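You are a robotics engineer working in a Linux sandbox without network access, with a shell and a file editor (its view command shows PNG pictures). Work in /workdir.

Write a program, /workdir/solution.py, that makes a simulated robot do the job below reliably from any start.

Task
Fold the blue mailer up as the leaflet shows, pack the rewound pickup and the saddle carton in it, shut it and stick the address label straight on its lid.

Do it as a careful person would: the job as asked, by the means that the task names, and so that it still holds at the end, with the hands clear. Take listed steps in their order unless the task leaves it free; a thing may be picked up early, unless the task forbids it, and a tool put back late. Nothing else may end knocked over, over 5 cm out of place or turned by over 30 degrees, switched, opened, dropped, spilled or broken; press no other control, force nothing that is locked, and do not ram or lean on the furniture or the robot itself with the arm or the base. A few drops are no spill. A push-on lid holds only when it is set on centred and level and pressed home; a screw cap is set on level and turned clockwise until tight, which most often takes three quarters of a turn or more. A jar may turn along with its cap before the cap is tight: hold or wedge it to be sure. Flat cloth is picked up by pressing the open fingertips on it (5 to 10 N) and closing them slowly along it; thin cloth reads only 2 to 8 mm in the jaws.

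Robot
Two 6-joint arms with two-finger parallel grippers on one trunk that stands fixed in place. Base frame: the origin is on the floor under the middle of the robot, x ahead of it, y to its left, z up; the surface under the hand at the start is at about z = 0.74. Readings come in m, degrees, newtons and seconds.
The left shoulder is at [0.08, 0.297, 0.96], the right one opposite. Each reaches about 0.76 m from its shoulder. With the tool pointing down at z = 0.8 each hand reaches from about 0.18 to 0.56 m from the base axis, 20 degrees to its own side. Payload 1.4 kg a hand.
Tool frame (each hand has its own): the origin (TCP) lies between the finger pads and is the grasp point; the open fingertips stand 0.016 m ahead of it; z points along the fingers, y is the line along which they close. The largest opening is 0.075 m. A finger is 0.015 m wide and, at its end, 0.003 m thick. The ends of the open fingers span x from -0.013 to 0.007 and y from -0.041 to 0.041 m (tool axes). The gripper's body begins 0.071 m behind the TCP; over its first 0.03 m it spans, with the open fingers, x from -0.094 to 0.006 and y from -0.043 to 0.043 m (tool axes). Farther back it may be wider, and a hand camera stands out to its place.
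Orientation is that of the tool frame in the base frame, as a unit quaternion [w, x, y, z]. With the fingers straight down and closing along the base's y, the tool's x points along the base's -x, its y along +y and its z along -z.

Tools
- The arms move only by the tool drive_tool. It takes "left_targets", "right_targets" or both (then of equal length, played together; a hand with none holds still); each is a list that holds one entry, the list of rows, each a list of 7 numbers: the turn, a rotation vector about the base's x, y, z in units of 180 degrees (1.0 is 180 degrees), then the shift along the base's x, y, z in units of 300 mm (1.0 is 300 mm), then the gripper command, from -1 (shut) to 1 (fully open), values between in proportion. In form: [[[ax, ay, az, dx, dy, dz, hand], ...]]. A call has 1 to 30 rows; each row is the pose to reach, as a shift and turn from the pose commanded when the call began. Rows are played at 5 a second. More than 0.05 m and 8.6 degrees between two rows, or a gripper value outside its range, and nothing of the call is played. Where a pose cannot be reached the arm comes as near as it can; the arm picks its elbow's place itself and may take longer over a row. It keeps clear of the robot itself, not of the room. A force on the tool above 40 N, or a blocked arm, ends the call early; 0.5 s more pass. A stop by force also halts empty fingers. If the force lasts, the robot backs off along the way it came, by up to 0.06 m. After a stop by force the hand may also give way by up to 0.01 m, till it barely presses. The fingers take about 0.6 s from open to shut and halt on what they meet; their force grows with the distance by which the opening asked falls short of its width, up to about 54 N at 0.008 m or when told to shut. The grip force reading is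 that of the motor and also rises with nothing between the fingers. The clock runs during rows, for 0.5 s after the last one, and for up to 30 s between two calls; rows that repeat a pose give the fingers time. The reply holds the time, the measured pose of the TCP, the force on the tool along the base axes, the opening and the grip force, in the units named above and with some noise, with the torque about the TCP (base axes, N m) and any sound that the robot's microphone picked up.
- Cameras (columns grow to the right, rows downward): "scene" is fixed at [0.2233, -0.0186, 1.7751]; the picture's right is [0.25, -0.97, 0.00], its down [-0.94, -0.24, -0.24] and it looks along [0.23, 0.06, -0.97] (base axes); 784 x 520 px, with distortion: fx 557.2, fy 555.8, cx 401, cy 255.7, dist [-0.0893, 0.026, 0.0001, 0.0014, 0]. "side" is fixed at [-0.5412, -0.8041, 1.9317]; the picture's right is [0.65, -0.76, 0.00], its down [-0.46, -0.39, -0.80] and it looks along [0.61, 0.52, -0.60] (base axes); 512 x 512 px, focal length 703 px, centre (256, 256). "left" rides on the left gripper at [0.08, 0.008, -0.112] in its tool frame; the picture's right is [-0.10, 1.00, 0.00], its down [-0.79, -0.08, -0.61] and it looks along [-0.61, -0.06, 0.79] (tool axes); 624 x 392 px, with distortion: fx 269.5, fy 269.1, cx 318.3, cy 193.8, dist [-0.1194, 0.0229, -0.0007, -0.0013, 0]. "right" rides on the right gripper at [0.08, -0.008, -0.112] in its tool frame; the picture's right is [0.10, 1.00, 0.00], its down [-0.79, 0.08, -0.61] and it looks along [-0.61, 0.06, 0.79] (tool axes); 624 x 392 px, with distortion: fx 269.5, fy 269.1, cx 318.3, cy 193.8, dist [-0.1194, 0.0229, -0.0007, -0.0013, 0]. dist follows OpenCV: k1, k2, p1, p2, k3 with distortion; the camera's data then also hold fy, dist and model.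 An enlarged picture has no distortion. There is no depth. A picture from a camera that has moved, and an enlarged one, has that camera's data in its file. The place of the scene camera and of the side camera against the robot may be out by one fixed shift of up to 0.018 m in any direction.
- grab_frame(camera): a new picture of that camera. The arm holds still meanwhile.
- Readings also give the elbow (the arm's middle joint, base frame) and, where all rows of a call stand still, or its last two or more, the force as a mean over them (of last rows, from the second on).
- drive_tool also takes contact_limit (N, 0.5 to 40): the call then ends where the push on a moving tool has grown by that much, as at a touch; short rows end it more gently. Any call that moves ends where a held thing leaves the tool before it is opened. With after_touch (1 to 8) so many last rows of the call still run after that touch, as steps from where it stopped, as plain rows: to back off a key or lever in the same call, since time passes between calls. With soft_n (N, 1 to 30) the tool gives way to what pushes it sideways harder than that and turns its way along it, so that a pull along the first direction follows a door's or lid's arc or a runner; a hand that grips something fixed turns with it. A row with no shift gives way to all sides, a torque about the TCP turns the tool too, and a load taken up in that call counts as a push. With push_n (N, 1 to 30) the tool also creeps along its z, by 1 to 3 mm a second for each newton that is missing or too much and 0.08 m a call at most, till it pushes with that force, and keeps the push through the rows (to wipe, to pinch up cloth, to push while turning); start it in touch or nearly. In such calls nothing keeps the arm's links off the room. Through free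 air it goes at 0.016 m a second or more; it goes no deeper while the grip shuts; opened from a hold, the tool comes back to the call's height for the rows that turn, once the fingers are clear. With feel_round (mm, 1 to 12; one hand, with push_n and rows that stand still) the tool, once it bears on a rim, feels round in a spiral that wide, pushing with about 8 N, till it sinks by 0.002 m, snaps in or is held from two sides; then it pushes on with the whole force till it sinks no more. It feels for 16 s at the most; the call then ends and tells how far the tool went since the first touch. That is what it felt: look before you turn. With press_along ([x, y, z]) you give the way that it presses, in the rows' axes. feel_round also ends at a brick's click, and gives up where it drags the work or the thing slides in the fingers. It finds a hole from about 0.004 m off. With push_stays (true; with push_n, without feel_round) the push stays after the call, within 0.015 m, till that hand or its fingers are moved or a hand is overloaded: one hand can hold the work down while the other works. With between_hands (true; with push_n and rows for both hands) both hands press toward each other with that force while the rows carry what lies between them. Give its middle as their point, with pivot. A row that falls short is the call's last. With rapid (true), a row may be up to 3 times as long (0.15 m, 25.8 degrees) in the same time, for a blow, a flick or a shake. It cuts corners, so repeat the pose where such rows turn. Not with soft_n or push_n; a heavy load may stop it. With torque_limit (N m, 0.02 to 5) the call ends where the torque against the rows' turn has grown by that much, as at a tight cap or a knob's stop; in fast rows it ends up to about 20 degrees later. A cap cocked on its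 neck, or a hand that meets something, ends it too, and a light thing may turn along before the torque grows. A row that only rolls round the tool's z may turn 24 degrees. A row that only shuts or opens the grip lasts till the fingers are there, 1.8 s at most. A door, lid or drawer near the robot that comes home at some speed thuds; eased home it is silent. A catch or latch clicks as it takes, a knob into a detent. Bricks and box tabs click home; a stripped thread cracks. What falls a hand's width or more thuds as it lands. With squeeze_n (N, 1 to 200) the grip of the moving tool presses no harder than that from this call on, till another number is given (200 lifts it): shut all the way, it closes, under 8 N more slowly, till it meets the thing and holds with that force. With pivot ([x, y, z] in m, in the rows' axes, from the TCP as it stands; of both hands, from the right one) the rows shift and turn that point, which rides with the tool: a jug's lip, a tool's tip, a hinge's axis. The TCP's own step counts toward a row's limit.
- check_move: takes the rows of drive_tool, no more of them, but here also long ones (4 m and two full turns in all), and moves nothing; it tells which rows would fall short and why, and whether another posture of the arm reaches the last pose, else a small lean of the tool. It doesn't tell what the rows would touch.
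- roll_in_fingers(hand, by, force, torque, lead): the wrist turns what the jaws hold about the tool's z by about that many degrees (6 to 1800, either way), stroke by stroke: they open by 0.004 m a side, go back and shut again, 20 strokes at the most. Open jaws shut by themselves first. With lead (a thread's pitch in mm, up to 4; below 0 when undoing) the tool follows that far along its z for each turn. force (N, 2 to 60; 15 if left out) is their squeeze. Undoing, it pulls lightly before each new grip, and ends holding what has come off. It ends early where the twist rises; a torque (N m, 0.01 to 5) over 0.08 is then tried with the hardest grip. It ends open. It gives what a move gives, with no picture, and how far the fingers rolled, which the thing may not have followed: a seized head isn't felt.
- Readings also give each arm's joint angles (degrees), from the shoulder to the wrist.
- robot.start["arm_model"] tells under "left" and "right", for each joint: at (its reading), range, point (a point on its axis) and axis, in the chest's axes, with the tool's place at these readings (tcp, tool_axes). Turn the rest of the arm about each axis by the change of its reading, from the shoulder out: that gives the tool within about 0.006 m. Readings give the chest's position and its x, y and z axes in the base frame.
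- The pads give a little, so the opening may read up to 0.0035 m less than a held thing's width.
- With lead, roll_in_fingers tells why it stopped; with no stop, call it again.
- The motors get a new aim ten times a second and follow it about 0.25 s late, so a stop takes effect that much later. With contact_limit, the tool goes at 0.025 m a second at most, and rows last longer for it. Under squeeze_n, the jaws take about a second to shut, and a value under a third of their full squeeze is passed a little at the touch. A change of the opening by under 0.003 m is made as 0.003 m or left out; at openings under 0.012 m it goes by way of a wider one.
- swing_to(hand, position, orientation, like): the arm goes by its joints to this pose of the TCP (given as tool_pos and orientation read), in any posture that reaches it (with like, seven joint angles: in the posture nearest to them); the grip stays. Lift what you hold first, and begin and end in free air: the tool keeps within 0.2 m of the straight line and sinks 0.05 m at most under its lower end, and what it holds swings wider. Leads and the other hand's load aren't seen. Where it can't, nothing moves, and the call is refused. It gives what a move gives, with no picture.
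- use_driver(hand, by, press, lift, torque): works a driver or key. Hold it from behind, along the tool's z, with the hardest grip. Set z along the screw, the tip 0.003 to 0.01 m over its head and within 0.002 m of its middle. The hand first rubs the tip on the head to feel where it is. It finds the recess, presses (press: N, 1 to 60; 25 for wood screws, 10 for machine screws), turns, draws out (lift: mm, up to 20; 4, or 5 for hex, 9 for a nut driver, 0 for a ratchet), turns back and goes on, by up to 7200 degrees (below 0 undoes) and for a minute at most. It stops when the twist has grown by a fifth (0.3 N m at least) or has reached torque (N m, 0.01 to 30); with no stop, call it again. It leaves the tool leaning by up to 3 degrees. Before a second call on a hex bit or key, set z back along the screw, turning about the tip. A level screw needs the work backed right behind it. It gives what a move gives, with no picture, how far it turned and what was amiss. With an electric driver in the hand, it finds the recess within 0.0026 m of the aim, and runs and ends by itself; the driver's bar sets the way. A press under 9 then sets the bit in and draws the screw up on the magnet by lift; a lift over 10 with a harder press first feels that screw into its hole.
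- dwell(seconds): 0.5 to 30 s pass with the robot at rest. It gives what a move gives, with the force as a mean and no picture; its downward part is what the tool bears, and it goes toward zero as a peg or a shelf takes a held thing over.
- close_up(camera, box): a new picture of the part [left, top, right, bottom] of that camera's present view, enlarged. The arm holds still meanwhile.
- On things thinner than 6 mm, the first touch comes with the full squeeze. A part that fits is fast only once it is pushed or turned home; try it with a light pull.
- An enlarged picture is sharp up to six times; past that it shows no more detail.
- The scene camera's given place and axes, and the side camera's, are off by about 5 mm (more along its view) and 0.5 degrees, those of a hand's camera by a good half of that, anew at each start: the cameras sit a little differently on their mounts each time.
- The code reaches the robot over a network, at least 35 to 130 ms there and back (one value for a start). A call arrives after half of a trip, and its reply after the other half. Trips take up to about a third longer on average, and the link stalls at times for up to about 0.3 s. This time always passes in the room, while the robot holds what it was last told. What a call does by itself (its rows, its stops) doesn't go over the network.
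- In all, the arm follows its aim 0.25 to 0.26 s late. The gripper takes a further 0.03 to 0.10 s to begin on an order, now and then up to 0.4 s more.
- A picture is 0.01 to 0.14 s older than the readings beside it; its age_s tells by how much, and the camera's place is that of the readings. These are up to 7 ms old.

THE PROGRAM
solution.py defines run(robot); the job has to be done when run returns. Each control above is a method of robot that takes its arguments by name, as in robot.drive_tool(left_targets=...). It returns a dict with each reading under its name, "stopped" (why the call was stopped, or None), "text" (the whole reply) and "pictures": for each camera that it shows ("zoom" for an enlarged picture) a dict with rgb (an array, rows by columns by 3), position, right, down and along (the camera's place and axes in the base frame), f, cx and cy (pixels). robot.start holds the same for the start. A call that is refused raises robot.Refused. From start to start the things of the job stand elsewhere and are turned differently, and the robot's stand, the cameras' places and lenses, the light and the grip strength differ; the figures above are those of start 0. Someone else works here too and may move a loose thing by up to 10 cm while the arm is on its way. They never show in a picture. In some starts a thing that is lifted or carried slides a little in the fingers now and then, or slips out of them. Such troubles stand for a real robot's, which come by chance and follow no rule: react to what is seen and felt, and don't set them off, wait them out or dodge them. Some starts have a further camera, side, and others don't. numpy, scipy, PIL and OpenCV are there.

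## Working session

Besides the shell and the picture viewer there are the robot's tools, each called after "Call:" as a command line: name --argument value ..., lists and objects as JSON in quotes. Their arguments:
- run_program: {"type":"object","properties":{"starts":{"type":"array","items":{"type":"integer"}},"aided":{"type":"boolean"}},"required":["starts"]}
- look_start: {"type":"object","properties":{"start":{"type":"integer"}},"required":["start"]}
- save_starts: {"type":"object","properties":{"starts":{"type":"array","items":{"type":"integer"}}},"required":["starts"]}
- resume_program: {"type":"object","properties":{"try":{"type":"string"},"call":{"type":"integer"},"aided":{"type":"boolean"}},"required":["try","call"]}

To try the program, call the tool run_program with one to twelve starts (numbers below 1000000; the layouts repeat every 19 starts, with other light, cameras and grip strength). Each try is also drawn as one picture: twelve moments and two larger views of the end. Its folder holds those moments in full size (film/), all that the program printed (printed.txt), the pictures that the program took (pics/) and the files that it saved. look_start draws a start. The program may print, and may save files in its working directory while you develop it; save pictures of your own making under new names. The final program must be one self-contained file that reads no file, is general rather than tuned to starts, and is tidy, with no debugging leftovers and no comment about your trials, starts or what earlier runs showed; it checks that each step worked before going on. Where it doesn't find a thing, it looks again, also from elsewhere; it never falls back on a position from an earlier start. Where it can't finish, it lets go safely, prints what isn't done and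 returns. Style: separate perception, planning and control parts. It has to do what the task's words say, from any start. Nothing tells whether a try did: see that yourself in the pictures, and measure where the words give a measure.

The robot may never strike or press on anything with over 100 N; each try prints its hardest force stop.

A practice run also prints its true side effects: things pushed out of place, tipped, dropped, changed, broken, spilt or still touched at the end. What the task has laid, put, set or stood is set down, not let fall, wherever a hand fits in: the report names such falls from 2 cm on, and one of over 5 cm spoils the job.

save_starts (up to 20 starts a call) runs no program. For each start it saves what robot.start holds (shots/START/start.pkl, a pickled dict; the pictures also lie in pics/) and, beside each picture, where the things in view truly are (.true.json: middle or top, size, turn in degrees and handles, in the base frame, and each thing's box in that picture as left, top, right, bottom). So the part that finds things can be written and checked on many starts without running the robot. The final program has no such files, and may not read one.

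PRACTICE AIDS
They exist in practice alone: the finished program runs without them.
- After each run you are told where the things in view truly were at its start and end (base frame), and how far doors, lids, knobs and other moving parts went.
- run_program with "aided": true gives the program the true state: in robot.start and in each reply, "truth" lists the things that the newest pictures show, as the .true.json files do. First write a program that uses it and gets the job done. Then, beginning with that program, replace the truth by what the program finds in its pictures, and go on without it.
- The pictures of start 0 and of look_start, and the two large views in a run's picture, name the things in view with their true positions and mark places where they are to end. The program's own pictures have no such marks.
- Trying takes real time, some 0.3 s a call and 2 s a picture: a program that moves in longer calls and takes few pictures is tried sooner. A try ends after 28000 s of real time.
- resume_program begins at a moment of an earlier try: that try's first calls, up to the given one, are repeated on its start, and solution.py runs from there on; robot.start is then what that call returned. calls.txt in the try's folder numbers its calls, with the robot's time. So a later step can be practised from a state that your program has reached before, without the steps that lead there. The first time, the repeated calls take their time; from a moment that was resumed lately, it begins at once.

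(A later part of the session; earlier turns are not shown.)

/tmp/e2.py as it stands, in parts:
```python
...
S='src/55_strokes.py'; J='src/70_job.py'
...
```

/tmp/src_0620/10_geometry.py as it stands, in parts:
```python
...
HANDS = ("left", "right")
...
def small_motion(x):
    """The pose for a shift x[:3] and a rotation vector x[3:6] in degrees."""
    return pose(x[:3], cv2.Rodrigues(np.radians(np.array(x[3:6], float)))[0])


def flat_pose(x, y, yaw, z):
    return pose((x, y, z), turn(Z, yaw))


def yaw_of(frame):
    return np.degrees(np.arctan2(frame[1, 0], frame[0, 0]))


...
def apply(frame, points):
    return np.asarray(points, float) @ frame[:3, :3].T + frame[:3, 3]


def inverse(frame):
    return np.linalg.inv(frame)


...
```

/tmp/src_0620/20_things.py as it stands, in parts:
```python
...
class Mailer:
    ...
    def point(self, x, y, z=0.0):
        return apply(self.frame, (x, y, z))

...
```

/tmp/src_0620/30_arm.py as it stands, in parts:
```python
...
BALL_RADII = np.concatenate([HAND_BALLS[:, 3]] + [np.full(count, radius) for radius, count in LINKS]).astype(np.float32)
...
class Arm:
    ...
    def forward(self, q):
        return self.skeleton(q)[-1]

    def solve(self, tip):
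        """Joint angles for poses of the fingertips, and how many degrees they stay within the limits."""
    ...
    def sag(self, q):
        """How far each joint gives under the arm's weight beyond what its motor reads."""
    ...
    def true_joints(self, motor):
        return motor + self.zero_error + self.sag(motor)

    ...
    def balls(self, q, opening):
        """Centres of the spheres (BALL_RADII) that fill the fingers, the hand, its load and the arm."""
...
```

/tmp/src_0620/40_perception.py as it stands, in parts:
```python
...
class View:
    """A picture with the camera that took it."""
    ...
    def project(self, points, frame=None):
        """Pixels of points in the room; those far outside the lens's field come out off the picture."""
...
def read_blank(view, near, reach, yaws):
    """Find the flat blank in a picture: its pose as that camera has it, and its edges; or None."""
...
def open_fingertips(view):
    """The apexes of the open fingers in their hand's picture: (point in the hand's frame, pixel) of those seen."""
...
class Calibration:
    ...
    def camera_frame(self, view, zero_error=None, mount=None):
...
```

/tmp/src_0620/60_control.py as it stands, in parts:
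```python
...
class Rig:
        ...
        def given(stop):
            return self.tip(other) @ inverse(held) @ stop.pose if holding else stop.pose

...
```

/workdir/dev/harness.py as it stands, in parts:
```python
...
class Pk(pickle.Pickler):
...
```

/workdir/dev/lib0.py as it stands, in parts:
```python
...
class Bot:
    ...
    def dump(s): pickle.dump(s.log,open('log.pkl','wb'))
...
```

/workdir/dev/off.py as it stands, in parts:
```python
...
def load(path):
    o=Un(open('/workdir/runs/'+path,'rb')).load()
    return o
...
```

```bash
cd /workdir && ls runs/106_start38/pics | tail -50 | tr '\n' ' '; sed -n '1,12p' runs/106_start38/log.txt | cut -c1-200; sed -n '250,262p' runs/106_start38/calls.txt | cut -c1-200; grep -h "spot" runs/106_start*/log.txt | cut -c1-120; grep -h "^survey" runs/106_start*/log.txt | cut -c1-200
```

```text
277_left.json 277_left.png 281_right.json 281_right.png 293_right.json 293_right.png 299_left.json 299_left.png 301_scene.json 301_scene.png 302_scene.json 302_scene.png 303_zoom.json 303_zoom.png 305_left.json 305_left.png 307_scene.json 307_scene.png 315_scene.json 315_scene.png 316_zoom.json 316_zoom.png 318_left.json 318_left.png 322_left.json 322_left.png 324_left.json 324_left.png 326_scene.json 326_scene.png 329_scene.json 329_scene.png 330_zoom.json 330_zoom.png 332_left.json 332_left.png 334_scene.json 334_scene.png 337_scene.json 337_scene.png 338_zoom.json 338_zoom.png 340_left.json 340_left.png 342_scene.json 342_scene.png 350_scene.json 350_scene.png 351_zoom.json 351_zoom.png ===== get_ready
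survey 227.5 447.5 feeder[538, -250]-68/[538, -253, 777] -68 t0 carton[594, 374]118/[595, 366, 748] 119 t0 pickup[390, 382]13/[392, 374, 748] -167 t0
cal [0.5 0.9] 13
survey 232.5 417.5 feeder[528, -281]-71/[538, -253, 777] -68 t0 carton[620, 333]115/[595, 366, 748] 119 t0 pickup[417, 352]10/[392, 374, 748] -167 t0
CK get_ready 40
===== clear_table
WAY left transfer_stroke['pickup',0,0] (368,84,-54) 0@-180c-115 0@-180c-126
transfer pickup left (0, 0)
[42] spot pickup left True [417.2 355.5] 9 d [-0.1  3. ] true [392, 374, 748] -167 t0
[43] 4/4 l[-190,199,8] e[2,1,2] F[-1,-1,1] o18.2 M[0,0]y0t0 
[44] 1/1 l[-192,196,24] e[0,-3,-4] F[0,-1,-2] o18.2 M[0,0]y0t0 
[46] 4/4 l[-172,263,7] e[1,1,2] F[-2,-5,2] o18.2 M[0,0]y0t0 
250 712.3 s swing_to
251 716.2 s drive_tool
252 719.5 s drive_tool
253 720.3 s swing_to
254 723.6 s drive_tool
255 723.7 s grab_frame
256 727.5 s drive_tool
257 727.5 s grab_frame
258 727.8 s grab_frame
259 728.0 s close_up
260 732.3 s drive_tool
261 732.3 s grab_frame
262 736.1 s drive_tool
[42] spot pickup left True [417.2 355.5] 9 d [-0.1  3. ] true [392, 374, 748] -167 t0
[255] spot carton left False [619.7 333. ] 115 d [0. 0.] true [595, 366, 748] 119 t0
[261] spot carton left True [578.2 367.7] 114 d [-41.5  34.7] true [595, 366, 748] 119 t0
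[280] spot carton left False [620.2 332.5] 114 d [0. 0.] true [595, 366, 748] 119 t0
[288] spot carton left False [619.5 333.2] 115 d [0. 0.] true [595, 366, 748] 119 t0
[296] spot carton left True [587.2 364. ] 114 d [-32.3  30.8] true [595, 366, 748] 119 t0
[42] spot carton left True [512.5 103.3] 37 d [ 1.5 -2.2] true [501, 115, 748] 38 t0
[50] spot pickup left True [256.7 212. ] 122 d [2.2 1.5] true [241, 216, 748] -56 t0
[54] spot pickup left True [296.4 154.6] 124 d [4.4 5.4] true [290, 150, 748] 126 t0
[62] spot carton left True [481.1 148.6] 40 d [3.8 0.8] true [476, 147, 748] 41 t0
[276] spot carton left True [484.8 306.3] 41 d [0.8 0.8] true [481, 313, 748] -137 t0
[286] spot pickup left True [358.8 322. ] 10 d [3. 3.] true [356, 325, 748] 11 t0
[50] spot pickup left True [336.4 272.5] 176 d [0.8 1.5] true [335, 272, 748] 177 t0
[58] spot carton left True [469.8 181. ] 98 d [ 0.8 -2.2] true [468, 183, 748] 98 t0
[338] spot carton left True [581.5 227.8] 90 d [1.5 5.3] true [577, 226, 748] 91 t0
[348] spot pickup left True [499.5 296.8] -180 d [-0.5 -0.7] true [499, 296, 748] -179 t0
[42] spot pickup left True [337.7 174.3] 115 d [-2.3  0.8] true [349, 169, 748] 118 t0
[251] spot carton left True [458.5 224.5] 7 d [-5.3 -5.2] true [472, 221, 748] 7 t0
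[266] spot pickup left True [580.5 252.5] 179 d [0.5 0. ] true [591, 249, 748] -180 t0
[42] spot pickup left True [452.5 176.8] 6 d [54.5  3. ] true [463, 190, 748] 8 t0
[48] spot pickup left True [491.4 179.8] 6 d [ 0.7 -1.5] true [482, 192, 748] 8 t0
[56] spot carton left True [268.  166.9] 161 d [0.8 0.7] true [258, 172, 748] 164 t0
[285] spot carton left True [478.5 223.5] 180 d [-1.5 -1.5] true [467, 236, 748] -178 t0
[295] spot pickup left True [576.5 242.3] 1 d [-3.5  2.3] true [564, 256, 748] 2 t0
[42] spot pickup left True [542.6  46.2] -2 d [-2.2  0.7] true [551, 29, 748] 177 t0
[51] spot carton left True [565.  126.6] 41 d [ 36.8 -18.7] true [581, 109, 749] 39 t0
[273] spot carton left True [616.7 103.4] 36 d [ 0.  -5.2] true [627, 88, 748] 35 t0
[284] spot pickup left True [459.5 213. ] 1 d [-0.5  3. ] true [473, 196, 748] 178 t0
[46] spot pickup left True [514.  261.3] 128 d [ 3.  -0.7] true [512, 256, 748] 128 t0
[259] spot carton left True [448.1 358.7] 4 d [ 0.8 -1.5] true [447, 356, 748] -176 t0
[268] spot pickup left True [539.3 385.5] 89 d [-0.7 -2. ] true [537, 380, 748] 89 t0
[42] spot pickup left True [227.5 223.3] 85 d [4.5 2.3] true [213, 219, 748] -90 t0
[50] spot carton left True [509.5 194. ] 82 d [-0.7 -4.5] true [500, 197, 748] 83 t0
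[288] spot carton left True [557.8 224.3] 0 d [-2.2 -0.7] true [551, 225, 748] 1 t0
[298] spot pickup left True [500.7 299.2] -179 d [ 0.7 -0.8] true [493, 299, 748] 1 t0
survey 227.5 447.5 feeder[538, -250]-68/[538, -253, 777] -68 t0 carton[594, 374]118/[595, 366, 748] 119 t0 pickup[390, 382]13/[392, 374, 748] -167 t0
survey 232.5 417.5 feeder[528, -281]-71/[538, -253, 777] -68 t0 carton[620, 333]115/[595, 366, 748] 119 t0 pickup[417, 352]10/[392, 374, 748] -167 t0
survey 167.5 300.0 feeder[498, -271]-86/[497, -276, 777] -86 t0 carton[502, 126]37/[501, 115, 748] 38 t0 pickup[241, 227]124/[241, 216, 748] -56 t0
survey 177.5 280.0 feeder[498, -287]-88/[497, -276, 777] -86 t0 carton[511, 106]36/[501, 115, 748] 38 t0 pickup[254, 210]121/[241, 216, 748] -56 t0
survey 180.0 240.0 feeder[425, -476]-88/[383, -450, 777] -94 t0 carton[476, 150]42/[476, 147, 748] 41 t0 pickup[289, 151]126/[290, 150, 748] 126 t0
survey 185.0 237.5 feeder[391, -444]-90/[383, -450, 777] -94 t0 carton[477, 148]39/[476, 147, 748] 41 t0 pickup[292, 149]126/[290, 150, 748] 126 t0
survey 167.5 395.0 feeder[472, -288]-74/[464, -282, 777] -74 t0 carton[492, 317]45/[481, 313, 748] -137 t0 pickup[362, 329]12/[356, 325, 748] 11 t0
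survey 160.0 382.5 feeder[454, -288]-76/[464, -282, 777] -74 t0 carton[484, 306]42/[481, 313, 748] -137 t0 pickup[356, 319]10/[356, 325, 748] 11 t0
survey 180.0 365.0 feeder[523, -237]-107/[517, -256, 777] -107 t0 carton[468, 208]99/[468, 183, 748] 98 t0 pickup[333, 296]177/[335, 272, 748] 177 t0
survey 182.5 337.5 feeder[518, -256]-108/[517, -256, 777] -107 t0 carton[469, 183]98/[468, 183, 748] 98 t0 pickup[336, 271]176/[335, 272, 748] 177 t0
survey 175.0 290.0 feeder[457, -424]-108/[457, -417, 777] -108 t0 carton[471, 225]8/[472, 221, 748] 7 t0 pickup[346, 168]118/[349, 169, 748] 118 t0
survey 170.0 292.5 feeder[447, -412]-108/[457, -417, 777] -108 t0 carton[464, 230]8/[472, 221, 748] 7 t0 pickup[340, 174]118/[349, 169, 748] 118 t0
survey 177.5 292.5 feeder[493, -302]-110/[491, -295, 777] -110 t0 carton[254, 172]162/[258, 172, 748] 164 t0 pickup[388, 183]9/[390, 183, 748] 9 t0
survey 185.0 280.0 feeder[488, -306]-112/[491, -295, 777] -110 t0 carton[267, 166]162/[258, 172, 748] 164 t0 pickup[398, 174]8/[390, 183, 748] 9 t0
survey 222.5 240.0 feeder[565, -344]-71/[571, -335, 777] -70 t0 carton[536, 127]40/[540, 128, 748] 42 t0 pickup[548, 26]176/[551, 29, 748] 177 t0
survey 222.5 250.0 feeder[575, -317]-69/[571, -335, 777] -70 t0 carton[528, 145]43/[540, 128, 748] 42 t0 pickup[545, 46]-2/[551, 29, 748] 177 t0
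survey 157.5 432.5 feeder[467, -238]-78/[472, -223, 777] -78 t0 carton[446, 347]4/[447, 356, 748] -176 t0 pickup[510, 247]128/[512, 256, 748] 128 t0
survey 167.5 442.5 feeder[474, -218]-78/[472, -223, 777] -78 t0 carton[447, 360]5/[447, 356, 748] -176 t0 pickup[511, 262]128/[512, 256, 748] 128 t0
survey 167.5 360.0 feeder[471, -256]-108/[461, -265, 777] -108 t0 carton[512, 217]82/[500, 197, 748] 83 t0 pickup[219, 237]90/[213, 219, 748] -90 t0
survey 172.5 340.0 feeder[466, -264]-108/[461, -265, 777] -108 t0 carton[510, 198]82/[500, 197, 748] 83 t0 pickup[223, 221]88/[213, 219, 748] -90 t0
```

```bash
cd /workdir && cat src/30_arm.py; sed -n '/^class Calibration/,$p' src/40_perception.py; sed -n '/^def find_figure/,/^def [a-z_]*(.*):$/p' src/40_perception.py
```

```text
# ======================================================================================
# Model of the arms
# ======================================================================================

FINGER_TIP = 16.0
FULL_OPENING = 75.0
SHOULDER_OUT, UPPER_ARM, FOREARM, WRIST, HAND_LENGTH, HAND_OFFSET = 20.0, 264.0, 252.24, 74.0, 166.3, 44.0
FOREARM_BEND = np.radians(13.76)
REAL_JOINTS = [0, 1, 3, 4, 5, 6]
JOINT_STIFFNESS = np.array([78e3, 78e3, 78e3, 11e3, 11e3, 11e3])
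DOWN = np.diag([-1.0, 1.0, -1.0])
TIP_IN_TOOL = pose((0, 0, FINGER_TIP))
PLATFORM = Block(pose((0, 0, 820)), (306, 900, 66))
MOST_ELBOW = np.radians(156)
MOST_LEAD = 125.0


def spin(axis, angles):
    """Rotation matrices about the x, y or z axis (0, 1 or 2) for an array of angles in radians."""
    i, j = (axis + 1) % 3, (axis + 2) % 3
    matrix = np.zeros(np.shape(angles) + (3, 3))
    matrix[..., axis, axis] = 1
    matrix[..., i, i] = matrix[..., j, j] = np.cos(angles)
    matrix[..., j, i], matrix[..., i, j] = np.sin(angles), -np.sin(angles)
    return matrix


def finger_balls():
    """Spheres (x, y, z, radius) that fill both shut fingers, in the frame between the fingertips."""
    balls = []
    for back, thick, heel in ((1.5, 3, -5.5), (6, 3.6, -9), (12, 4.2, -14), (19, 5, -20), (27, 6.5, -27),
                              (36, 11, -33), (47, 15, -42), (60, 20, -56), (74, 22, -82)):
        for x in np.linspace(heel, 7 - thick / 2, max(2, int((7 - heel) / max(thick, 7)) + 1)):
            balls += [(x, s * (0.045 * back + thick / 2), -back, thick / 2) for s in (-1, 1)]
    return balls


FINGER_BALLS = finger_balls()
NO_LOAD = np.tile((-44.0, 0, -135), (4, 1))
HAND_BALLS = np.array(FINGER_BALLS
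                      + [(x, y, -104, 15) for x in np.linspace(-81, -7, 4) for y in np.linspace(-30, 30, 4)]
                      + [(-44, 0, -z, 32) for z in (135, 160, 181)] + [(-84, 0, -130, 14)]
                      + [(x, 0, -139, 8) for x in (0, 20, 40, 60)] + [(87, 0, -138, 22)] + [(*at, 13) for at in NO_LOAD])
SPREAD = np.sign(HAND_BALLS[:, 1]) * (np.arange(len(HAND_BALLS)) < len(FINGER_BALLS)) / 2
LINKS = ((40, 5), (38, 7), (34, 3), (39, 2), (30, 2))
BALL_RADII = np.concatenate([HAND_BALLS[:, 3]] + [np.full(count, radius) for radius, count in LINKS]).astype(np.float32)
BALL_BACK = np.r_[-HAND_BALLS[:, 2], np.full(len(BALL_RADII) - len(HAND_BALLS), 200)].astype(np.float32)


class Arm:
    """Kinematics of one arm. Poses are those of the point between the fingertips."""

    def __init__(self, name, model, chest):
        self.name = name
        self.mirror = -SIDE[name]
        points = 1000 * (np.array(model["point"]) + chest)
        self.root = np.array([points[0, 0], points[0, 1], points[1, 2]])
        self.limits = np.radians(np.array(model["range"])[REAL_JOINTS])
        self.limits[2, 1] = min(self.limits[2, 1], MOST_ELBOW)
        self.zero_error = np.zeros(6)
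        self.load = NO_LOAD

    def skeleton(self, q):
        """Shoulder, elbow, wrist and hand joints, the wrist's axes and the fingertips' pose."""
        heading = spin(2, -self.mirror * q[..., 0])
        upper = q[..., 1]
        fore = upper + q[..., 2] - FOREARM_BEND
        pitch = upper + q[..., 2] + q[..., 3]
        shoulder = self.root + SHOULDER_OUT * heading[..., 0]
        elbow = shoulder + UPPER_ARM * (heading @ spin(1, upper))[..., 2]
        wrist = elbow + FOREARM * (heading @ spin(1, fore))[..., 2]
        wrist_axes = heading @ spin(1, pitch - np.pi)
        hand = wrist - WRIST * wrist_axes[..., 2]
        axes = wrist_axes @ spin(0, self.mirror * (q[..., 4] - np.pi / 2)) @ spin(2, self.mirror * q[..., 5]) @ DOWN
        tip = pose(hand + axes @ (HAND_OFFSET, 0, HAND_LENGTH + FINGER_TIP), axes)
        return shoulder, elbow, wrist, hand, wrist_axes, tip

    def forward(self, q):
        return self.skeleton(q)[-1]

    def solve(self, tip):
        """Joint angles for poses of the fingertips, and how many degrees they stay within the limits."""
        axes = tip[..., :3, :3]
        hand = tip[..., :3, 3] - axes @ (HAND_OFFSET, 0, HAND_LENGTH + FINGER_TIP) - self.root
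        heading = np.arctan2(hand[..., 1], hand[..., 0])
        local = spin(2, -heading) @ axes @ DOWN
        tilt = np.arctan2(local[..., 0, 2], local[..., 2, 2])
        yaw = np.arcsin(np.clip(-local[..., 1, 2], -1, 1))
        roll = np.arctan2(local[..., 1, 0], local[..., 1, 1])
        out = np.hypot(hand[..., 0], hand[..., 1]) - SHOULDER_OUT + WRIST * np.sin(tilt)
        up = hand[..., 2] + WRIST * np.cos(tilt)
        stretch = (out ** 2 + up ** 2 - UPPER_ARM ** 2 - FOREARM ** 2) / (2 * UPPER_ARM * FOREARM)
        bend = np.arccos(np.clip(stretch, -1, 1))
        upper = np.arctan2(out, up) - np.arctan2(FOREARM * np.sin(bend), UPPER_ARM + FOREARM * np.cos(bend))
        elbow = bend + FOREARM_BEND
        q = np.stack([-self.mirror * heading, upper, elbow, tilt + np.pi - upper - elbow,
                      self.mirror * yaw + np.pi / 2, self.mirror * roll], -1)
        slack = np.degrees(np.minimum(q - self.limits[:, 0], self.limits[:, 1] - q).min(-1))
        slack = np.minimum(slack, np.degrees(np.minimum(bend, np.pi / 2 - np.abs(yaw))) - 12)
        return q, np.where(stretch < 1, slack, -90)

    def sag(self, q):
        """How far each joint gives under the arm's weight beyond what its motor reads."""
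        shoulder, elbow, wrist, hand, axes, tip = self.skeleton(q)
        gripper = tip[..., :3, 3] + tip[..., :3, :3] @ (-42, 0, -116)
        loads = [((shoulder + elbow) / 2, 1.4), ((elbow + wrist) / 2, 1.0), ((wrist + hand) / 2, 0.45),
                 (hand, 0.4), (gripper, 0.7)]

        def moment(joint, axis, carried):
            return sum((np.cross(at - joint, -0.00981 * mass * Z) * axis).sum(-1) for at, mass in carried)

        give = np.zeros(q.shape)
        give[..., 1] = 0.07 * moment(shoulder, axes[..., 1], loads)
        give[..., 3] = 0.6 * moment(wrist, axes[..., 1], loads[2:])
        give[..., 4] = 0.35 * moment(hand, self.mirror * axes[..., 0], loads[4:])
        return np.radians(give)

    def true_joints(self, motor):
        return motor + self.zero_error + self.sag(motor)

    def lead(self, q, force):
        """How far the motors must aim beyond these angles for the fingertips to press with a force, if that is not too far."""
        moves = (self.forward(q[..., None, :] + 1e-4 * np.eye(6))[..., :3, 3] - self.forward(q)[..., None, :3, 3]) / 1e-4
        lead = moves @ force / JOINT_STIFFNESS
        return lead / np.maximum(np.linalg.norm(lead[..., None, :] @ moves, axis=-1) / MOST_LEAD, 1)

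    def aim(self, q, force):
        """The motors' angles that bring the joints to q while the fingertips press with a force."""
        return q - self.zero_error - self.sag(q) + (self.lead(q, force) if force.any() else 0)

    def balls(self, q, opening):
        """Centres of the spheres (BALL_RADII) that fill the fingers, the hand, its load and the arm."""
        shoulder, elbow, wrist, hand, axes, tip = self.skeleton(q)
        local = np.r_[HAND_BALLS[:-len(NO_LOAD), :3], self.load] + np.multiply.outer(opening, SPREAD)[..., None] * Y
        centres = [tip[..., None, :3, 3] + local @ np.swapaxes(tip[..., :3, :3], -1, -2)]
        ahead = axes[..., 0]
        hump = elbow + 58 * np.cross(unit(wrist - elbow), axes[..., 1])
        ends = ((shoulder, elbow), (hump, wrist), (wrist, hand), (hand + 40 * ahead, hand + 68 * ahead),
                (wrist + 30 * ahead, wrist + 60 * ahead))
        for (a, b), (_, count) in zip(ends, LINKS):
            share = np.linspace(0, 1, count)[:, None]
            centres.append(a[..., None, :] * (1 - share) + b[..., None, :] * share)
        return np.concatenate(centres, -2).astype(np.float32)
class Calibration:
    """What the readings and the cameras' data are off by, found from pictures of the flat blank."""

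    def __init__(self, arms):
        self.arms = arms
        self.mounts = {camera: np.zeros(6) for camera in (*HANDS, "scene")}
        self.sightings = []
        self.fingertips = {hand: [] for hand in HANDS}

    def camera_frame(self, view, zero_error=None, mount=None):
        if view.hand is None:
            mount = self.mounts["scene"] if mount is None else mount
            return view.given @ small_motion(mount)
        arm = self.arms[view.hand]
        zero_error = arm.zero_error if zero_error is None else zero_error
        mount = self.mounts[view.hand] if mount is None else mount
        return arm.forward(view.motor + zero_error + view.sag) @ view.mount @ small_motion(mount)

    def solve(self, blank):
        """Fit the joints' zero errors, the cameras' mounts and the blank's pose; gives that pose."""
        spread = np.r_[[1.5] * 12, ([2.5] * 3 + [0.3] * 3) * 2, [11] * 3, [0.5] * 3, 30, 30, 5]

        def unpack(x):
            zero = {"left": np.radians(x[:6]), "right": np.radians(x[6:12]), None: None}
            mounts = {"left": x[12:18], "right": x[18:24], None: x[24:30]}
            return zero, mounts, blank @ flat_pose(*x[30:], 0)

        def errors(x):
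            zero, mounts, frame = unpack(x)
            parts = [x / spread]
            for view, edges in self.sightings:
                camera = self.camera_frame(view, zero[view.hand], mounts[view.hand])
                parts.append(edge_errors(view, edges, frame, camera) * 3 / np.sqrt(len(edges[0])))
            for hand in HANDS:
                for view, point, pixel in self.fingertips[hand]:
                    camera = view.mount @ small_motion(mounts[hand])
                    parts.append(view.project(point, camera) - pixel)
            return np.concatenate(parts)

        zero, mounts, frame = unpack(least_squares(errors, np.zeros(33), x_scale=spread, loss="soft_l1", max_nfev=20).x)
        for hand in HANDS:
            self.arms[hand].zero_error, self.mounts[hand] = zero[hand], mounts[hand]
        self.mounts["scene"] = mounts[None]
        return frame


def find_figure(view, figure, near, reach, yaws):
    """Search for a thing, then settle its pose finely; None if nothing in the picture is like it."""
    frame, score = search_figure(view, figure, near, reach, yaws)
    for reach, yaws, step in ((21, np.arange(-8, 9, 2), 1.5), (4, np.arange(-2, 2.1, 0.5), 0.7)):
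        frame, score = search_figure(view, figure, frame[:2, 3], reach, yaw_of(frame) + yaws, step)
    return frame if score > 0.4 else None


def read_label(view, expected):
```

```bash
cd /workdir && P=runs/106_start38/pics; G=1 python3 dev/mont.py /tmp/m.png 2 620 $P/299_left.png $P/305_left.png $P/324_left.png $P/340_left.png; grep -n "!!" runs/106_start38/log.txt | cut -c1-200 | head; sed -n '/^def search_figure/,/^class Calib/p' src/40_perception.py | head -60
```

```text
154:  !![197] stopped in row 29 (left hand): the held thing left the tool; the commanded pose is now the measured one ['stopped in row 29 (left hand): the held thing left the tool; the commanded pose 
156:  !![203] None ['heard: click']
188:  !![240] stopped in row 30 (right hand): the held thing left the tool; the commanded pose is now the measured one ['stopped in row 30 (right hand): the held thing left the tool; the commanded pos
190:  !![245] None ['heard: click']
205:  !![264] None ['left hand out of reach, approached as far as the arm can: row 5 (row 5: joint 4 at its end (1 is at the shoulder); short by 0.012 m and 0.0 degrees)']
206:  !![265] None ['left hand out of reach, approached as far as the arm can: row 2 (row 2: joint 4 at its end (1 is at the shoulder); short by 0.005 m and 0.0 degrees)']
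207:  !![266] None ['left hand out of reach, approached as far as the arm can: row 5 (row 5: joint 4 at its end (1 is at the shoulder); short by 0.005 m and 0.0 degrees)']
208:  !![267] None ['left hand out of reach, approached as far as the arm can: row 5 (row 5: joint 4 at its end (1 is at the shoulder); short by 0.005 m and 0.0 degrees)']
232:  !![299] None ['left hand out of reach, approached as far as the arm can: row 5 (row 5: joint 4 at its end (1 is at the shoulder); short by 0.01 m and 0.0 degrees)']
233:  !![300] None ['left hand out of reach, approached as far as the arm can: row 2 (row 2: joint 4 at its end (1 is at the shoulder); short by 0.005 m and 0.0 degrees)']
def search_figure(view, figure, near, reach, yaws, step=3.0):
    """The pose on the table at which a thing's colours best match a picture, and the share that matches."""
    eye, near = view.frame[:3, 3], np.asarray(near)[:2]

    def shadow(points, yaw):
        rays = apply(flat_pose(*near, yaw, TABLE), points) - eye
        return (eye + rays * (TABLE - eye[2]) / rays[:, 2:])[:, :2] - near

    shadows = [[shadow(points, yaw) for _, points in figure] for yaw in yaws]
    half = int(max(np.abs(part).max() for parts in shadows for part in parts) / step + 14 / step) + 1
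    reach = step * int(reach / step)
    names = sorted({colour for colour, _ in figure})
    *seen, ground = (np.nan_to_num(view.top_view(view.colours[colour], pose((*near, TABLE)), reach + half * step, step))
                     for colour in names + ["table" if names in (["blue"], ["paper"]) else "ground"])
    evidence = [image - ground for image in seen] + [ground - np.max(seen, 0)]
    best = (-np.inf, None)
    for yaw, parts in zip(yaws, shadows):
        paint = np.zeros((2 * half + 1,) * 2, np.uint8)
        for (colour, _), part in zip(figure, parts):
            corners = np.round((part / step + half) * 16).astype(np.int32)
            cv2.fillConvexPoly(paint, cv2.convexHull(corners), names.index(colour) + 1, shift=4)
        paint[(cv2.dilate(paint, np.ones((2 * int(9 / step) + 1,) * 2)) > 0) & (paint == 0)] = len(evidence)
        scores = sum(cv2.matchTemplate(image, (paint == i + 1).astype(np.float32), cv2.TM_CCORR) for i, image in enumerate(evidence))
        _, score, _, (column, row) = cv2.minMaxLoc(scores / np.count_nonzero(paint))
        if score > best[0]:
            best = (score, flat_pose(near[0] + column * step - reach, near[1] + row * step - reach, yaw, TABLE))
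    return best[1], best[0]


def find_figure(view, figure, near, reach, yaws):
    """Search for a thing, then settle its pose finely; None if nothing in the picture is like it."""
    frame, score = search_figure(view, figure, near, reach, yaws)
    for reach, yaws, step in ((21, np.arange(-8, 9, 2), 1.5), (4, np.arange(-2, 2.1, 0.5), 0.7)):
        frame, score = search_figure(view, figure, frame[:2, 3], reach, yaw_of(frame) + yaws, step)
    return frame if score > 0.4 else None


def read_label(view, expected):
    """How the label is off an expected pose, within its plane; None if it is not near there."""
    level = copy.copy(view)
    level.colours, level.frame = view.colours, pose(TABLE * Z) @ inverse(expected) @ view.frame
    found = find_figure(level, label_figure(np.eye(4)), (0, 0), 9, np.arange(-12, 13, 4))
    return None if found is None else pose(-TABLE * Z) @ found


def table_edges(view):
    """How near to the robot (x) and how far to the left (y) the table is seen to reach."""
    line = np.arange(-600, 601, 2.5)
    top = np.nan_to_num(view.top_view(view.colours["ground"], pose(WORK_AREA), 600, 2.5))
    along_y, along_x = top[:, np.abs(line) < 140].mean(1), top[np.abs(line) < 260].mean(0)
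    return WORK_AREA[0] + line[np.argmax(along_x > 0.6)], WORK_AREA[1] + line[::-1][np.argmax(along_y[::-1] > 0.6)]


def edge_normals(view, points, outward, along, frame=None):
    """Pixels of edge points and the directions across the edge in the picture."""
    pixels = view.project(points, frame)
    tangent = unit(view.project(points + along, frame) - pixels + 1e-9)
    normals = np.stack([tangent[:, 1], -tangent[:, 0]], -1)
    flip = ((view.project(points + outward, frame) - pixels) * normals).sum(-1) < 0
    return pixels, np.where(flip[:, None], -normals, normals)
```

View /tmp/m.png

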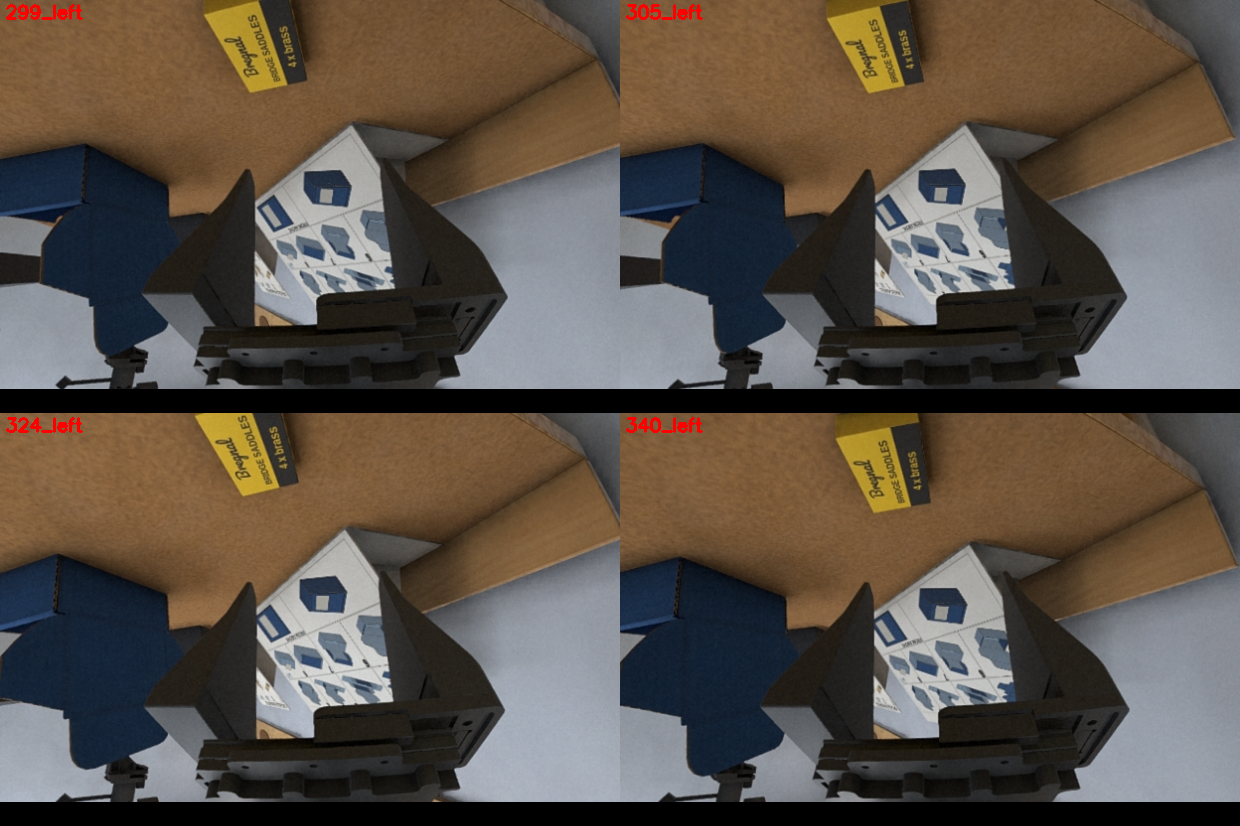

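```bash
cd /workdir && cat > /tmp/t.py <<'EOF'
import sys,json; sys.path.insert(0,'/workdir/dev'); from off import *
j=job('106_start38/ck_fail.pkl'); rig=j.rig
np.set_printoptions(precision=1,suppress=True)
for h in HANDS: print(h,np.degrees(rig.arms[h].zero_error),rig.calibration.mounts[h])
print(rig.calibration.mounts['scene'],[v.hand for v,_ in rig.calibration.sightings])
d=json.load(open('runs/106_start38/pics/340_left.json')); img=cv2.imread('runs/106_start38/pics/340_left.png')
pic=dict(d); pic['rgb']=img[...,::-1].copy(); v=View(pic)
tip=v.given@inverse(rig.mounts['left']); arm=rig.arms['left']; q,sl=arm.solve(tip); print(np.degrees(q),sl,tip[:3,3])
T=arm.forward(arm.true_joints(q)); print(T[:3,3],np.degrees(arm.sag(q)))
cam=T@rig.mounts['left']@small_motion(rig.calibration.mounts['left'])
for frame,c,col in ((flat_pose(595,366,119,740),v.given,(0,0,255)),(j.things['carton'],cam,(0,255,0)),(flat_pose(587,364,114,740),cam,(255,0,0))):
    P=v.project(apply(frame,[(x,y,17) for x,y in ((-36,-22),(36,-22),(36,22),(-36,22))]),c); cv2.polylines(img,[P.astype(np.int32)],True,col,1)
cv2.imwrite('/tmp/m.png',cv2.resize(img[:260,150:480],None,fx=2.5,fy=2.5))
for d in sorted(glob.glob('runs/106_start*')):
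    j=job(d[5:]+'/ck_get_ready.pkl'); print(d[-2:],*[np.degrees(j.rig.arms[h].zero_error) for h in HANDS],j.rig.calibration.mounts['scene'],len(j.rig.calibration.sightings))
EOF
python3 /tmp/t.py
```

```text
left [ 2.5 -0.6 -0.4 -4.9 -1.5 -0.6] [-0.4 -2.7 -0.4 -0.  -0.1  0. ]
right [-2.7 -0.6  0.6  2.   3.   3.6] [-0.8  1.4  2.   0.3  0.2 -0.1]
[13.6 -6.6 10.5  0.2  0.8  3.2] []
[-13.8  70.1  33.8  68.9  55.2 -70.1] 8.004951480057585 [598.1 360.3 802.4]
[622.4 336.5 805.9] [0.  0.9 0.  0.1 0.1 0. ]
38 [ 2.5 -0.6 -0.4 -4.9 -1.5 -0.6] [-2.7 -0.6  0.6  2.   3.   3.6] [13.6 -6.6 10.5  0.2  0.8  3.2] 0
39 [ 1.7 -0.9  0.1 -4.2  0.5 -1.4] [-1.3 -0.9  0.7 -1.2  1.4  2. ] [ 7.8  3.3  9.  -0.1  0.6  1.2] 0
41 [ 0.9 -0.8 -0.6 -0.8  2.1 -4.3] [ 1.4 -1.2  0.6 -2.   3.4  0.1] [ 1.6 -1.6  6.4  0.1  0.  -0.3] 0
45 [ 2.3 -0.7  0.5 -1.6  2.8 -2.1] [-1.  -0.1  0.3  0.9 -0.4 -4. ] [-1.   6.2 17.3 -0.3  0.   0.8] 0
47 [ 0.7 -0.9  0.7 -1.8  1.8  1.6] [-0.3 -0.5  0.3 -1.   0.2  0.8] [12.3 -1.7 14.2 -0.   0.4  0.6] 0
48 [ 0.1 -1.3  1.9  0.1  0.8  1.1] [-0.5 -0.9  1.   0.7 -1.4  4.5] [-5.1  2.8 17.9 -0.  -0.2  0.1] 0
50 [ 1.7 -1.4  0.8 -4.3  0.5  2.5] [-2.2 -0.7  0.7 -0.  -1.4  0.8] [ 4.6 -5.2 16.7  0.1  0.1  1.6] 0
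51 [-1.   0.   0.1  3.2  2.4 -1.3] [ 1.8 -0.9  0.6 -1.7 -0.6 -1.1] [-9.9 -6.1 14.   0.2 -0.3 -2.4] 0
53 [ 0.7 -1.   0.5 -1.1  2.3 -2.7] [ 0.9 -0.3  0.1 -2.1  0.8 -0.6] [-7.2 -5.5 14.7  0.2 -0.3 -0.6] 0
56 [ 0.9 -0.9  0.6 -3.4  2.1 -1.8] [-0.8 -0.7  0.6 -2.5 -1.1  2. ] [ 2.   7.4 14.9 -0.2  0.2  0.4] 0
```

View /tmp/m.png

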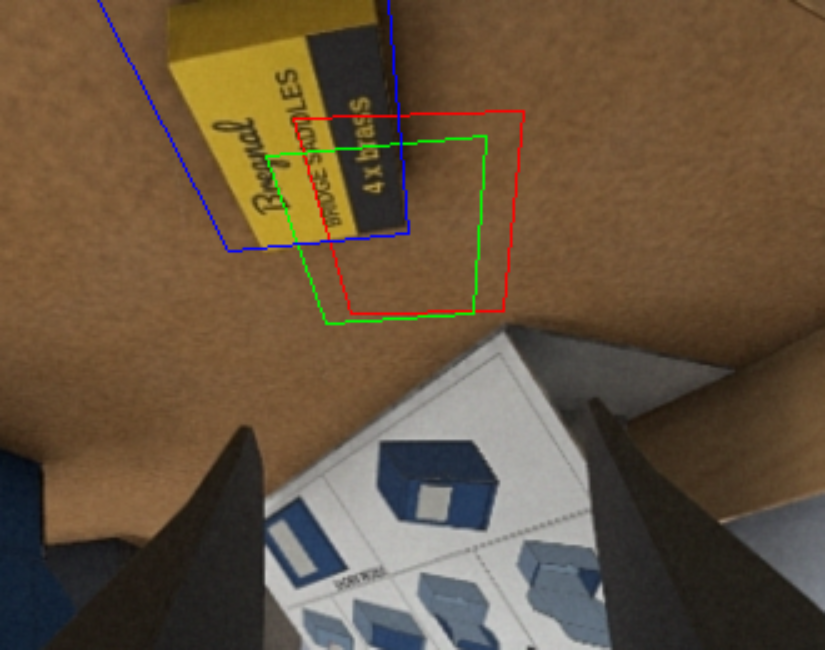

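```bash
cd /workdir && cat >> /tmp/t.py <<'EOF'
print()
px=np.array([(217.2,24.8),(301.2,10),(313.2,90.8),(255.2,99.2)])
C=flat_pose(595,366,119,740); pts=apply(C,[(x,y,17) for x,y in ((-36,-22),(36,-22),(36,22),(-36,22))])
p0=v.project(pts,v.given); print(p0)
order=[np.argmin(np.linalg.norm((p0-p0.mean(0))-(p-px.mean(0)),axis=1)) for p in px]; pts=pts[order]
f=lambda x:np.r_[(v.project(pts,arm.forward(q+np.radians(x))@rig.mounts['left'])-px).ravel(),x/6]
r=least_squares(f,np.zeros(6)); print(r.x,r.fun[:8],arm.forward(q+np.radians(r.x))[:3,3])
EOF
python3 /tmp/t.py | tail -7; python3 - <<'EOF'
import json; print(json.load(open('/workdir/runs/106_start38/pics/340_left.json')))
EOF
grep -o "label feeder middle[^;]*\|saddle carton middle[^;]*" runs/106_start38/printed.txt | head; sed -n 293,297p runs/106_start38/calls.txt
```

```text
56 [ 0.9 -0.9  0.6 -3.4  2.1 -1.8] [-0.8 -0.7  0.6 -2.5 -1.1  2. ] [ 2.   7.4 14.9 -0.2  0.2  0.4] 0

[[351.4 124.5]
 [359.7  44.2]
 [267.   47.3]
 [290.1 125.3]]
[-1.8 -3.8  2.8 -4.1 -2.8 -2.8] [-0.3 -0.8 -0.5  0.6  0.1  0.6  0.8 -0.3] [614.2 373.9 829. ]
{'position': [0.5393, 0.4869, 0.8593], 'right': [0.9018, 0.4318, -0.018], 'down': [0.1404, -0.2532, 0.9572], 'along': [0.4087, -0.8657, -0.2889], 'f': 269.5, 'cx': 318.3, 'cy': 193.8, 'fy': 269.1, 'dist': [-0.1194, 0.0229, -0.0007, -0.0013, 0], 'model': 'radial', 'age_s': 0.04}
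293 781.9 s grab_frame
294 782.2 s close_up
295 786.5 s drive_tool
296 786.5 s grab_frame
297 790.4 s drive_tool
```

```bash
cd /workdir && sed -n '/^def read_blank/,/^class Calib/p' src/40_perception.py; sed -n '/^def edge_errors/,/^def /p' src/40_perception.py; sed -n '/^def open_fingertips/,/^def /p' src/40_perception.py | head -30; ls runs/106_start38/pics | head -50 | grep png | tr '\n' ' '
```

```text
def read_blank(view, near, reach, yaws):
    """Find the flat blank in a picture: its pose as that camera has it, and its edges; or None."""
    rough, score = search_figure(view, FIGURES["blank"], near, reach, yaws)
    if score < 0.15:
        return None
    frame, edges = fit_camera(view, rough, view.frame)
    if len(edges[0]) < 45:
        return None
    seen = view.frame @ inverse(frame) @ rough
    return flat_pose(seen[0, 3], seen[1, 3], yaw_of(seen), TABLE), edges


def open_fingertips(view):
    """The apexes of the open fingers in their hand's picture: (point in the hand's frame, pixel) of those seen."""
    found = []
    for side in (-1, 1):
        apex = np.array([5.6, side * 39.7, 0])
        top, inside = view.project([apex, (3, side * 43, -25)], view.mount)
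        offsets = np.stack(np.meshgrid(np.arange(-20, 20, 0.25), np.arange(-20, 45, 0.25)), -1)
        patch = sample(view.smooth, top + offsets)
        column, row = np.clip(4 * (inside - top + 20), 6, (153, 253)).astype(int)
        finger = np.median(patch[row - 6:row + 6, column - 6:column + 6], (0, 1))
        behind = np.median(patch[:25], (0, 1)) - finger
        if np.linalg.norm(behind) < 40 or patch[:25].std((0, 1)).max() > 12:
            continue
        labels = cv2.connectedComponents(((patch - finger) @ behind < 0.5 * behind @ behind).astype(np.uint8))[1]
        rows, columns = np.nonzero(labels == labels[row, column])
        if labels[row, column] and rows.min() > 25:
            found.append((apex, top + np.array([columns[rows < rows.min() + 6].mean(), rows.min()]) / 4 - 20))
    return found


class Calibration:
def edge_errors(view, edges, blank, frame):
    local, found, normals = edges
    return ((view.project(apply(blank, local), frame) - found) * normals).sum(-1)


def fit_camera(view, blank, frame):
def open_fingertips(view):
    """The apexes of the open fingers in their hand's picture: (point in the hand's frame, pixel) of those seen."""
    found = []
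    for side in (-1, 1):
        apex = np.array([5.6, side * 39.7, 0])
        top, inside = view.project([apex, (3, side * 43, -25)], view.mount)
        offsets = np.stack(np.meshgrid(np.arange(-20, 20, 0.25), np.arange(-20, 45, 0.25)), -1)
        patch = sample(view.smooth, top + offsets)
        column, row = np.clip(4 * (inside - top + 20), 6, (153, 253)).astype(int)
        finger = np.median(patch[row - 6:row + 6, column - 6:column + 6], (0, 1))
        behind = np.median(patch[:25], (0, 1)) - finger
        if np.linalg.norm(behind) < 40 or patch[:25].std((0, 1)).max() > 12:
            continue
        labels = cv2.connectedComponents(((patch - finger) @ behind < 0.5 * behind @ behind).astype(np.uint8))[1]
        rows, columns = np.nonzero(labels == labels[row, column])
        if labels[row, column] and rows.min() > 25:
            found.append((apex, top + np.array([columns[rows < rows.min() + 6].mean(), rows.min()]) / 4 - 20))
    return found


class Calibration:
    """What the readings and the cameras' data are off by, found from pictures of the flat blank."""

    def __init__(self, arms):
        self.arms = arms
        self.mounts = {camera: np.zeros(6) for camera in (*HANDS, "scene")}
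        self.sightings = []
        self.fingertips = {hand: [] for hand in HANDS}

    def camera_frame(self, view, zero_error=None, mount=None):
000_left.png 000_right.png 000_scene.png 000_side.png 004_scene.png 005_scene.png 006_scene.png 007_scene.png 008_scene.png 009_scene.png 010_zoom.png 012_left.png 015_left.png 017_left.png 020_left.png 022_left.png 025_left.png 027_left.png 030_left.png 035_right.png 037_right.png 040_right.png 043_right.png 046_scene.png 047_scene.png 
```

```bash
cd /workdir && cat > /tmp/cal0.py <<'EOF'
import sys,json; sys.path.insert(0,'/workdir/dev'); from off import *
L={0:(357,103,-51),1:(305,-59,-92),2:(294,69,-58),3:(355,-138,-66),4:(249,-65,-64),5:(334,133,-96),6:(386,-112,-69),7:(234,-15,-70),8:(258,-54,-79),9:(307,11,-108),10:(341,-142,-83),11:(271,-125,-92),12:(347,-46,-111),13:(339,-41,-117),14:(235,-54,-108),15:(312,57,-84),16:(361,-71,-62),17:(303,-25,-128),18:(257,-76,-87)}
out={}
for d in sorted(glob.glob('runs/099_start*')+glob.glob('runs/106_start*')):
    n=int(d.split('start')[1]); j=job(d[5:]+'/ck_get_ready.pkl'); rig=j.rig; true=flat_pose(*L[n%19],740)
    files=sorted(glob.glob(d+'/pics/*.png')); a=[i for i,f in enumerate(files) if 'zoom' in f][0]; S=[]; F={h:[] for h in HANDS}
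    for f in files[a:]:
        cam=f.split('_')[-1][:-4]
        if cam=='scene': break
        pic=json.load(open(f[:-3]+'json')); pic['rgb']=cv2.imread(f)[...,::-1].copy(); v=View(pic)
        if cam in HANDS:
            arm=rig.arms[cam]; v.hand,v.mount=cam,rig.mounts[cam]; v.motor=arm.solve(v.given@inverse(v.mount))[0]; v.sag=arm.sag(v.motor)
        v.frame=rig.calibration.camera_frame(v); v.arms=np.zeros((0,4))
        if cam in HANDS: v.arms=np.c_[arm.balls(arm.true_joints(v.motor)[None],75)[0],BALL_RADII]; tips=open_fingertips(v)
        r=read_blank(v,j.mailer.point(0,0),15,yaw_of(j.mailer.frame)+np.arange(-4,5,2))
        w=copy.copy(v); w.__dict__={k:x for k,x in v.__dict__.items() if k in ('frame','given','focal','centre','dist','hand','size','mount','motor','sag')}
        if r: S.append((w,r[1]))
        if cam in HANDS: F[cam]+=[(w,*t) for t in tips]
    out[n]=(rig.arms,S,F,true,j.mailer.frame); print(n,len(S),len(F['left']),len(F['right']),flush=True)
with open('/tmp/cal.pkl','wb') as f: Pk(f).dump(out)
EOF
time python3 /tmp/cal0.py 2>&1 | tr '\n' ';'
```

```text
21 14 10 7;23 14 8 13;24 13 12 4;25 13 5 10;27 14 7 13;29 13 5 11;30 13 5 10;33 13 7 9;35 13 5 12;36 13 6 13;37 13 5 8;38 13 9 7;39 13 5 11;41 13 2 11;45 15 6 13;47 17 13 9;48 13 6 12;50 13 6 11;51 13 7 8;53 15 14 6;56 13 5 11;
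real	0m26.176s
user	0m45.434s
sys	0m1.715s
```

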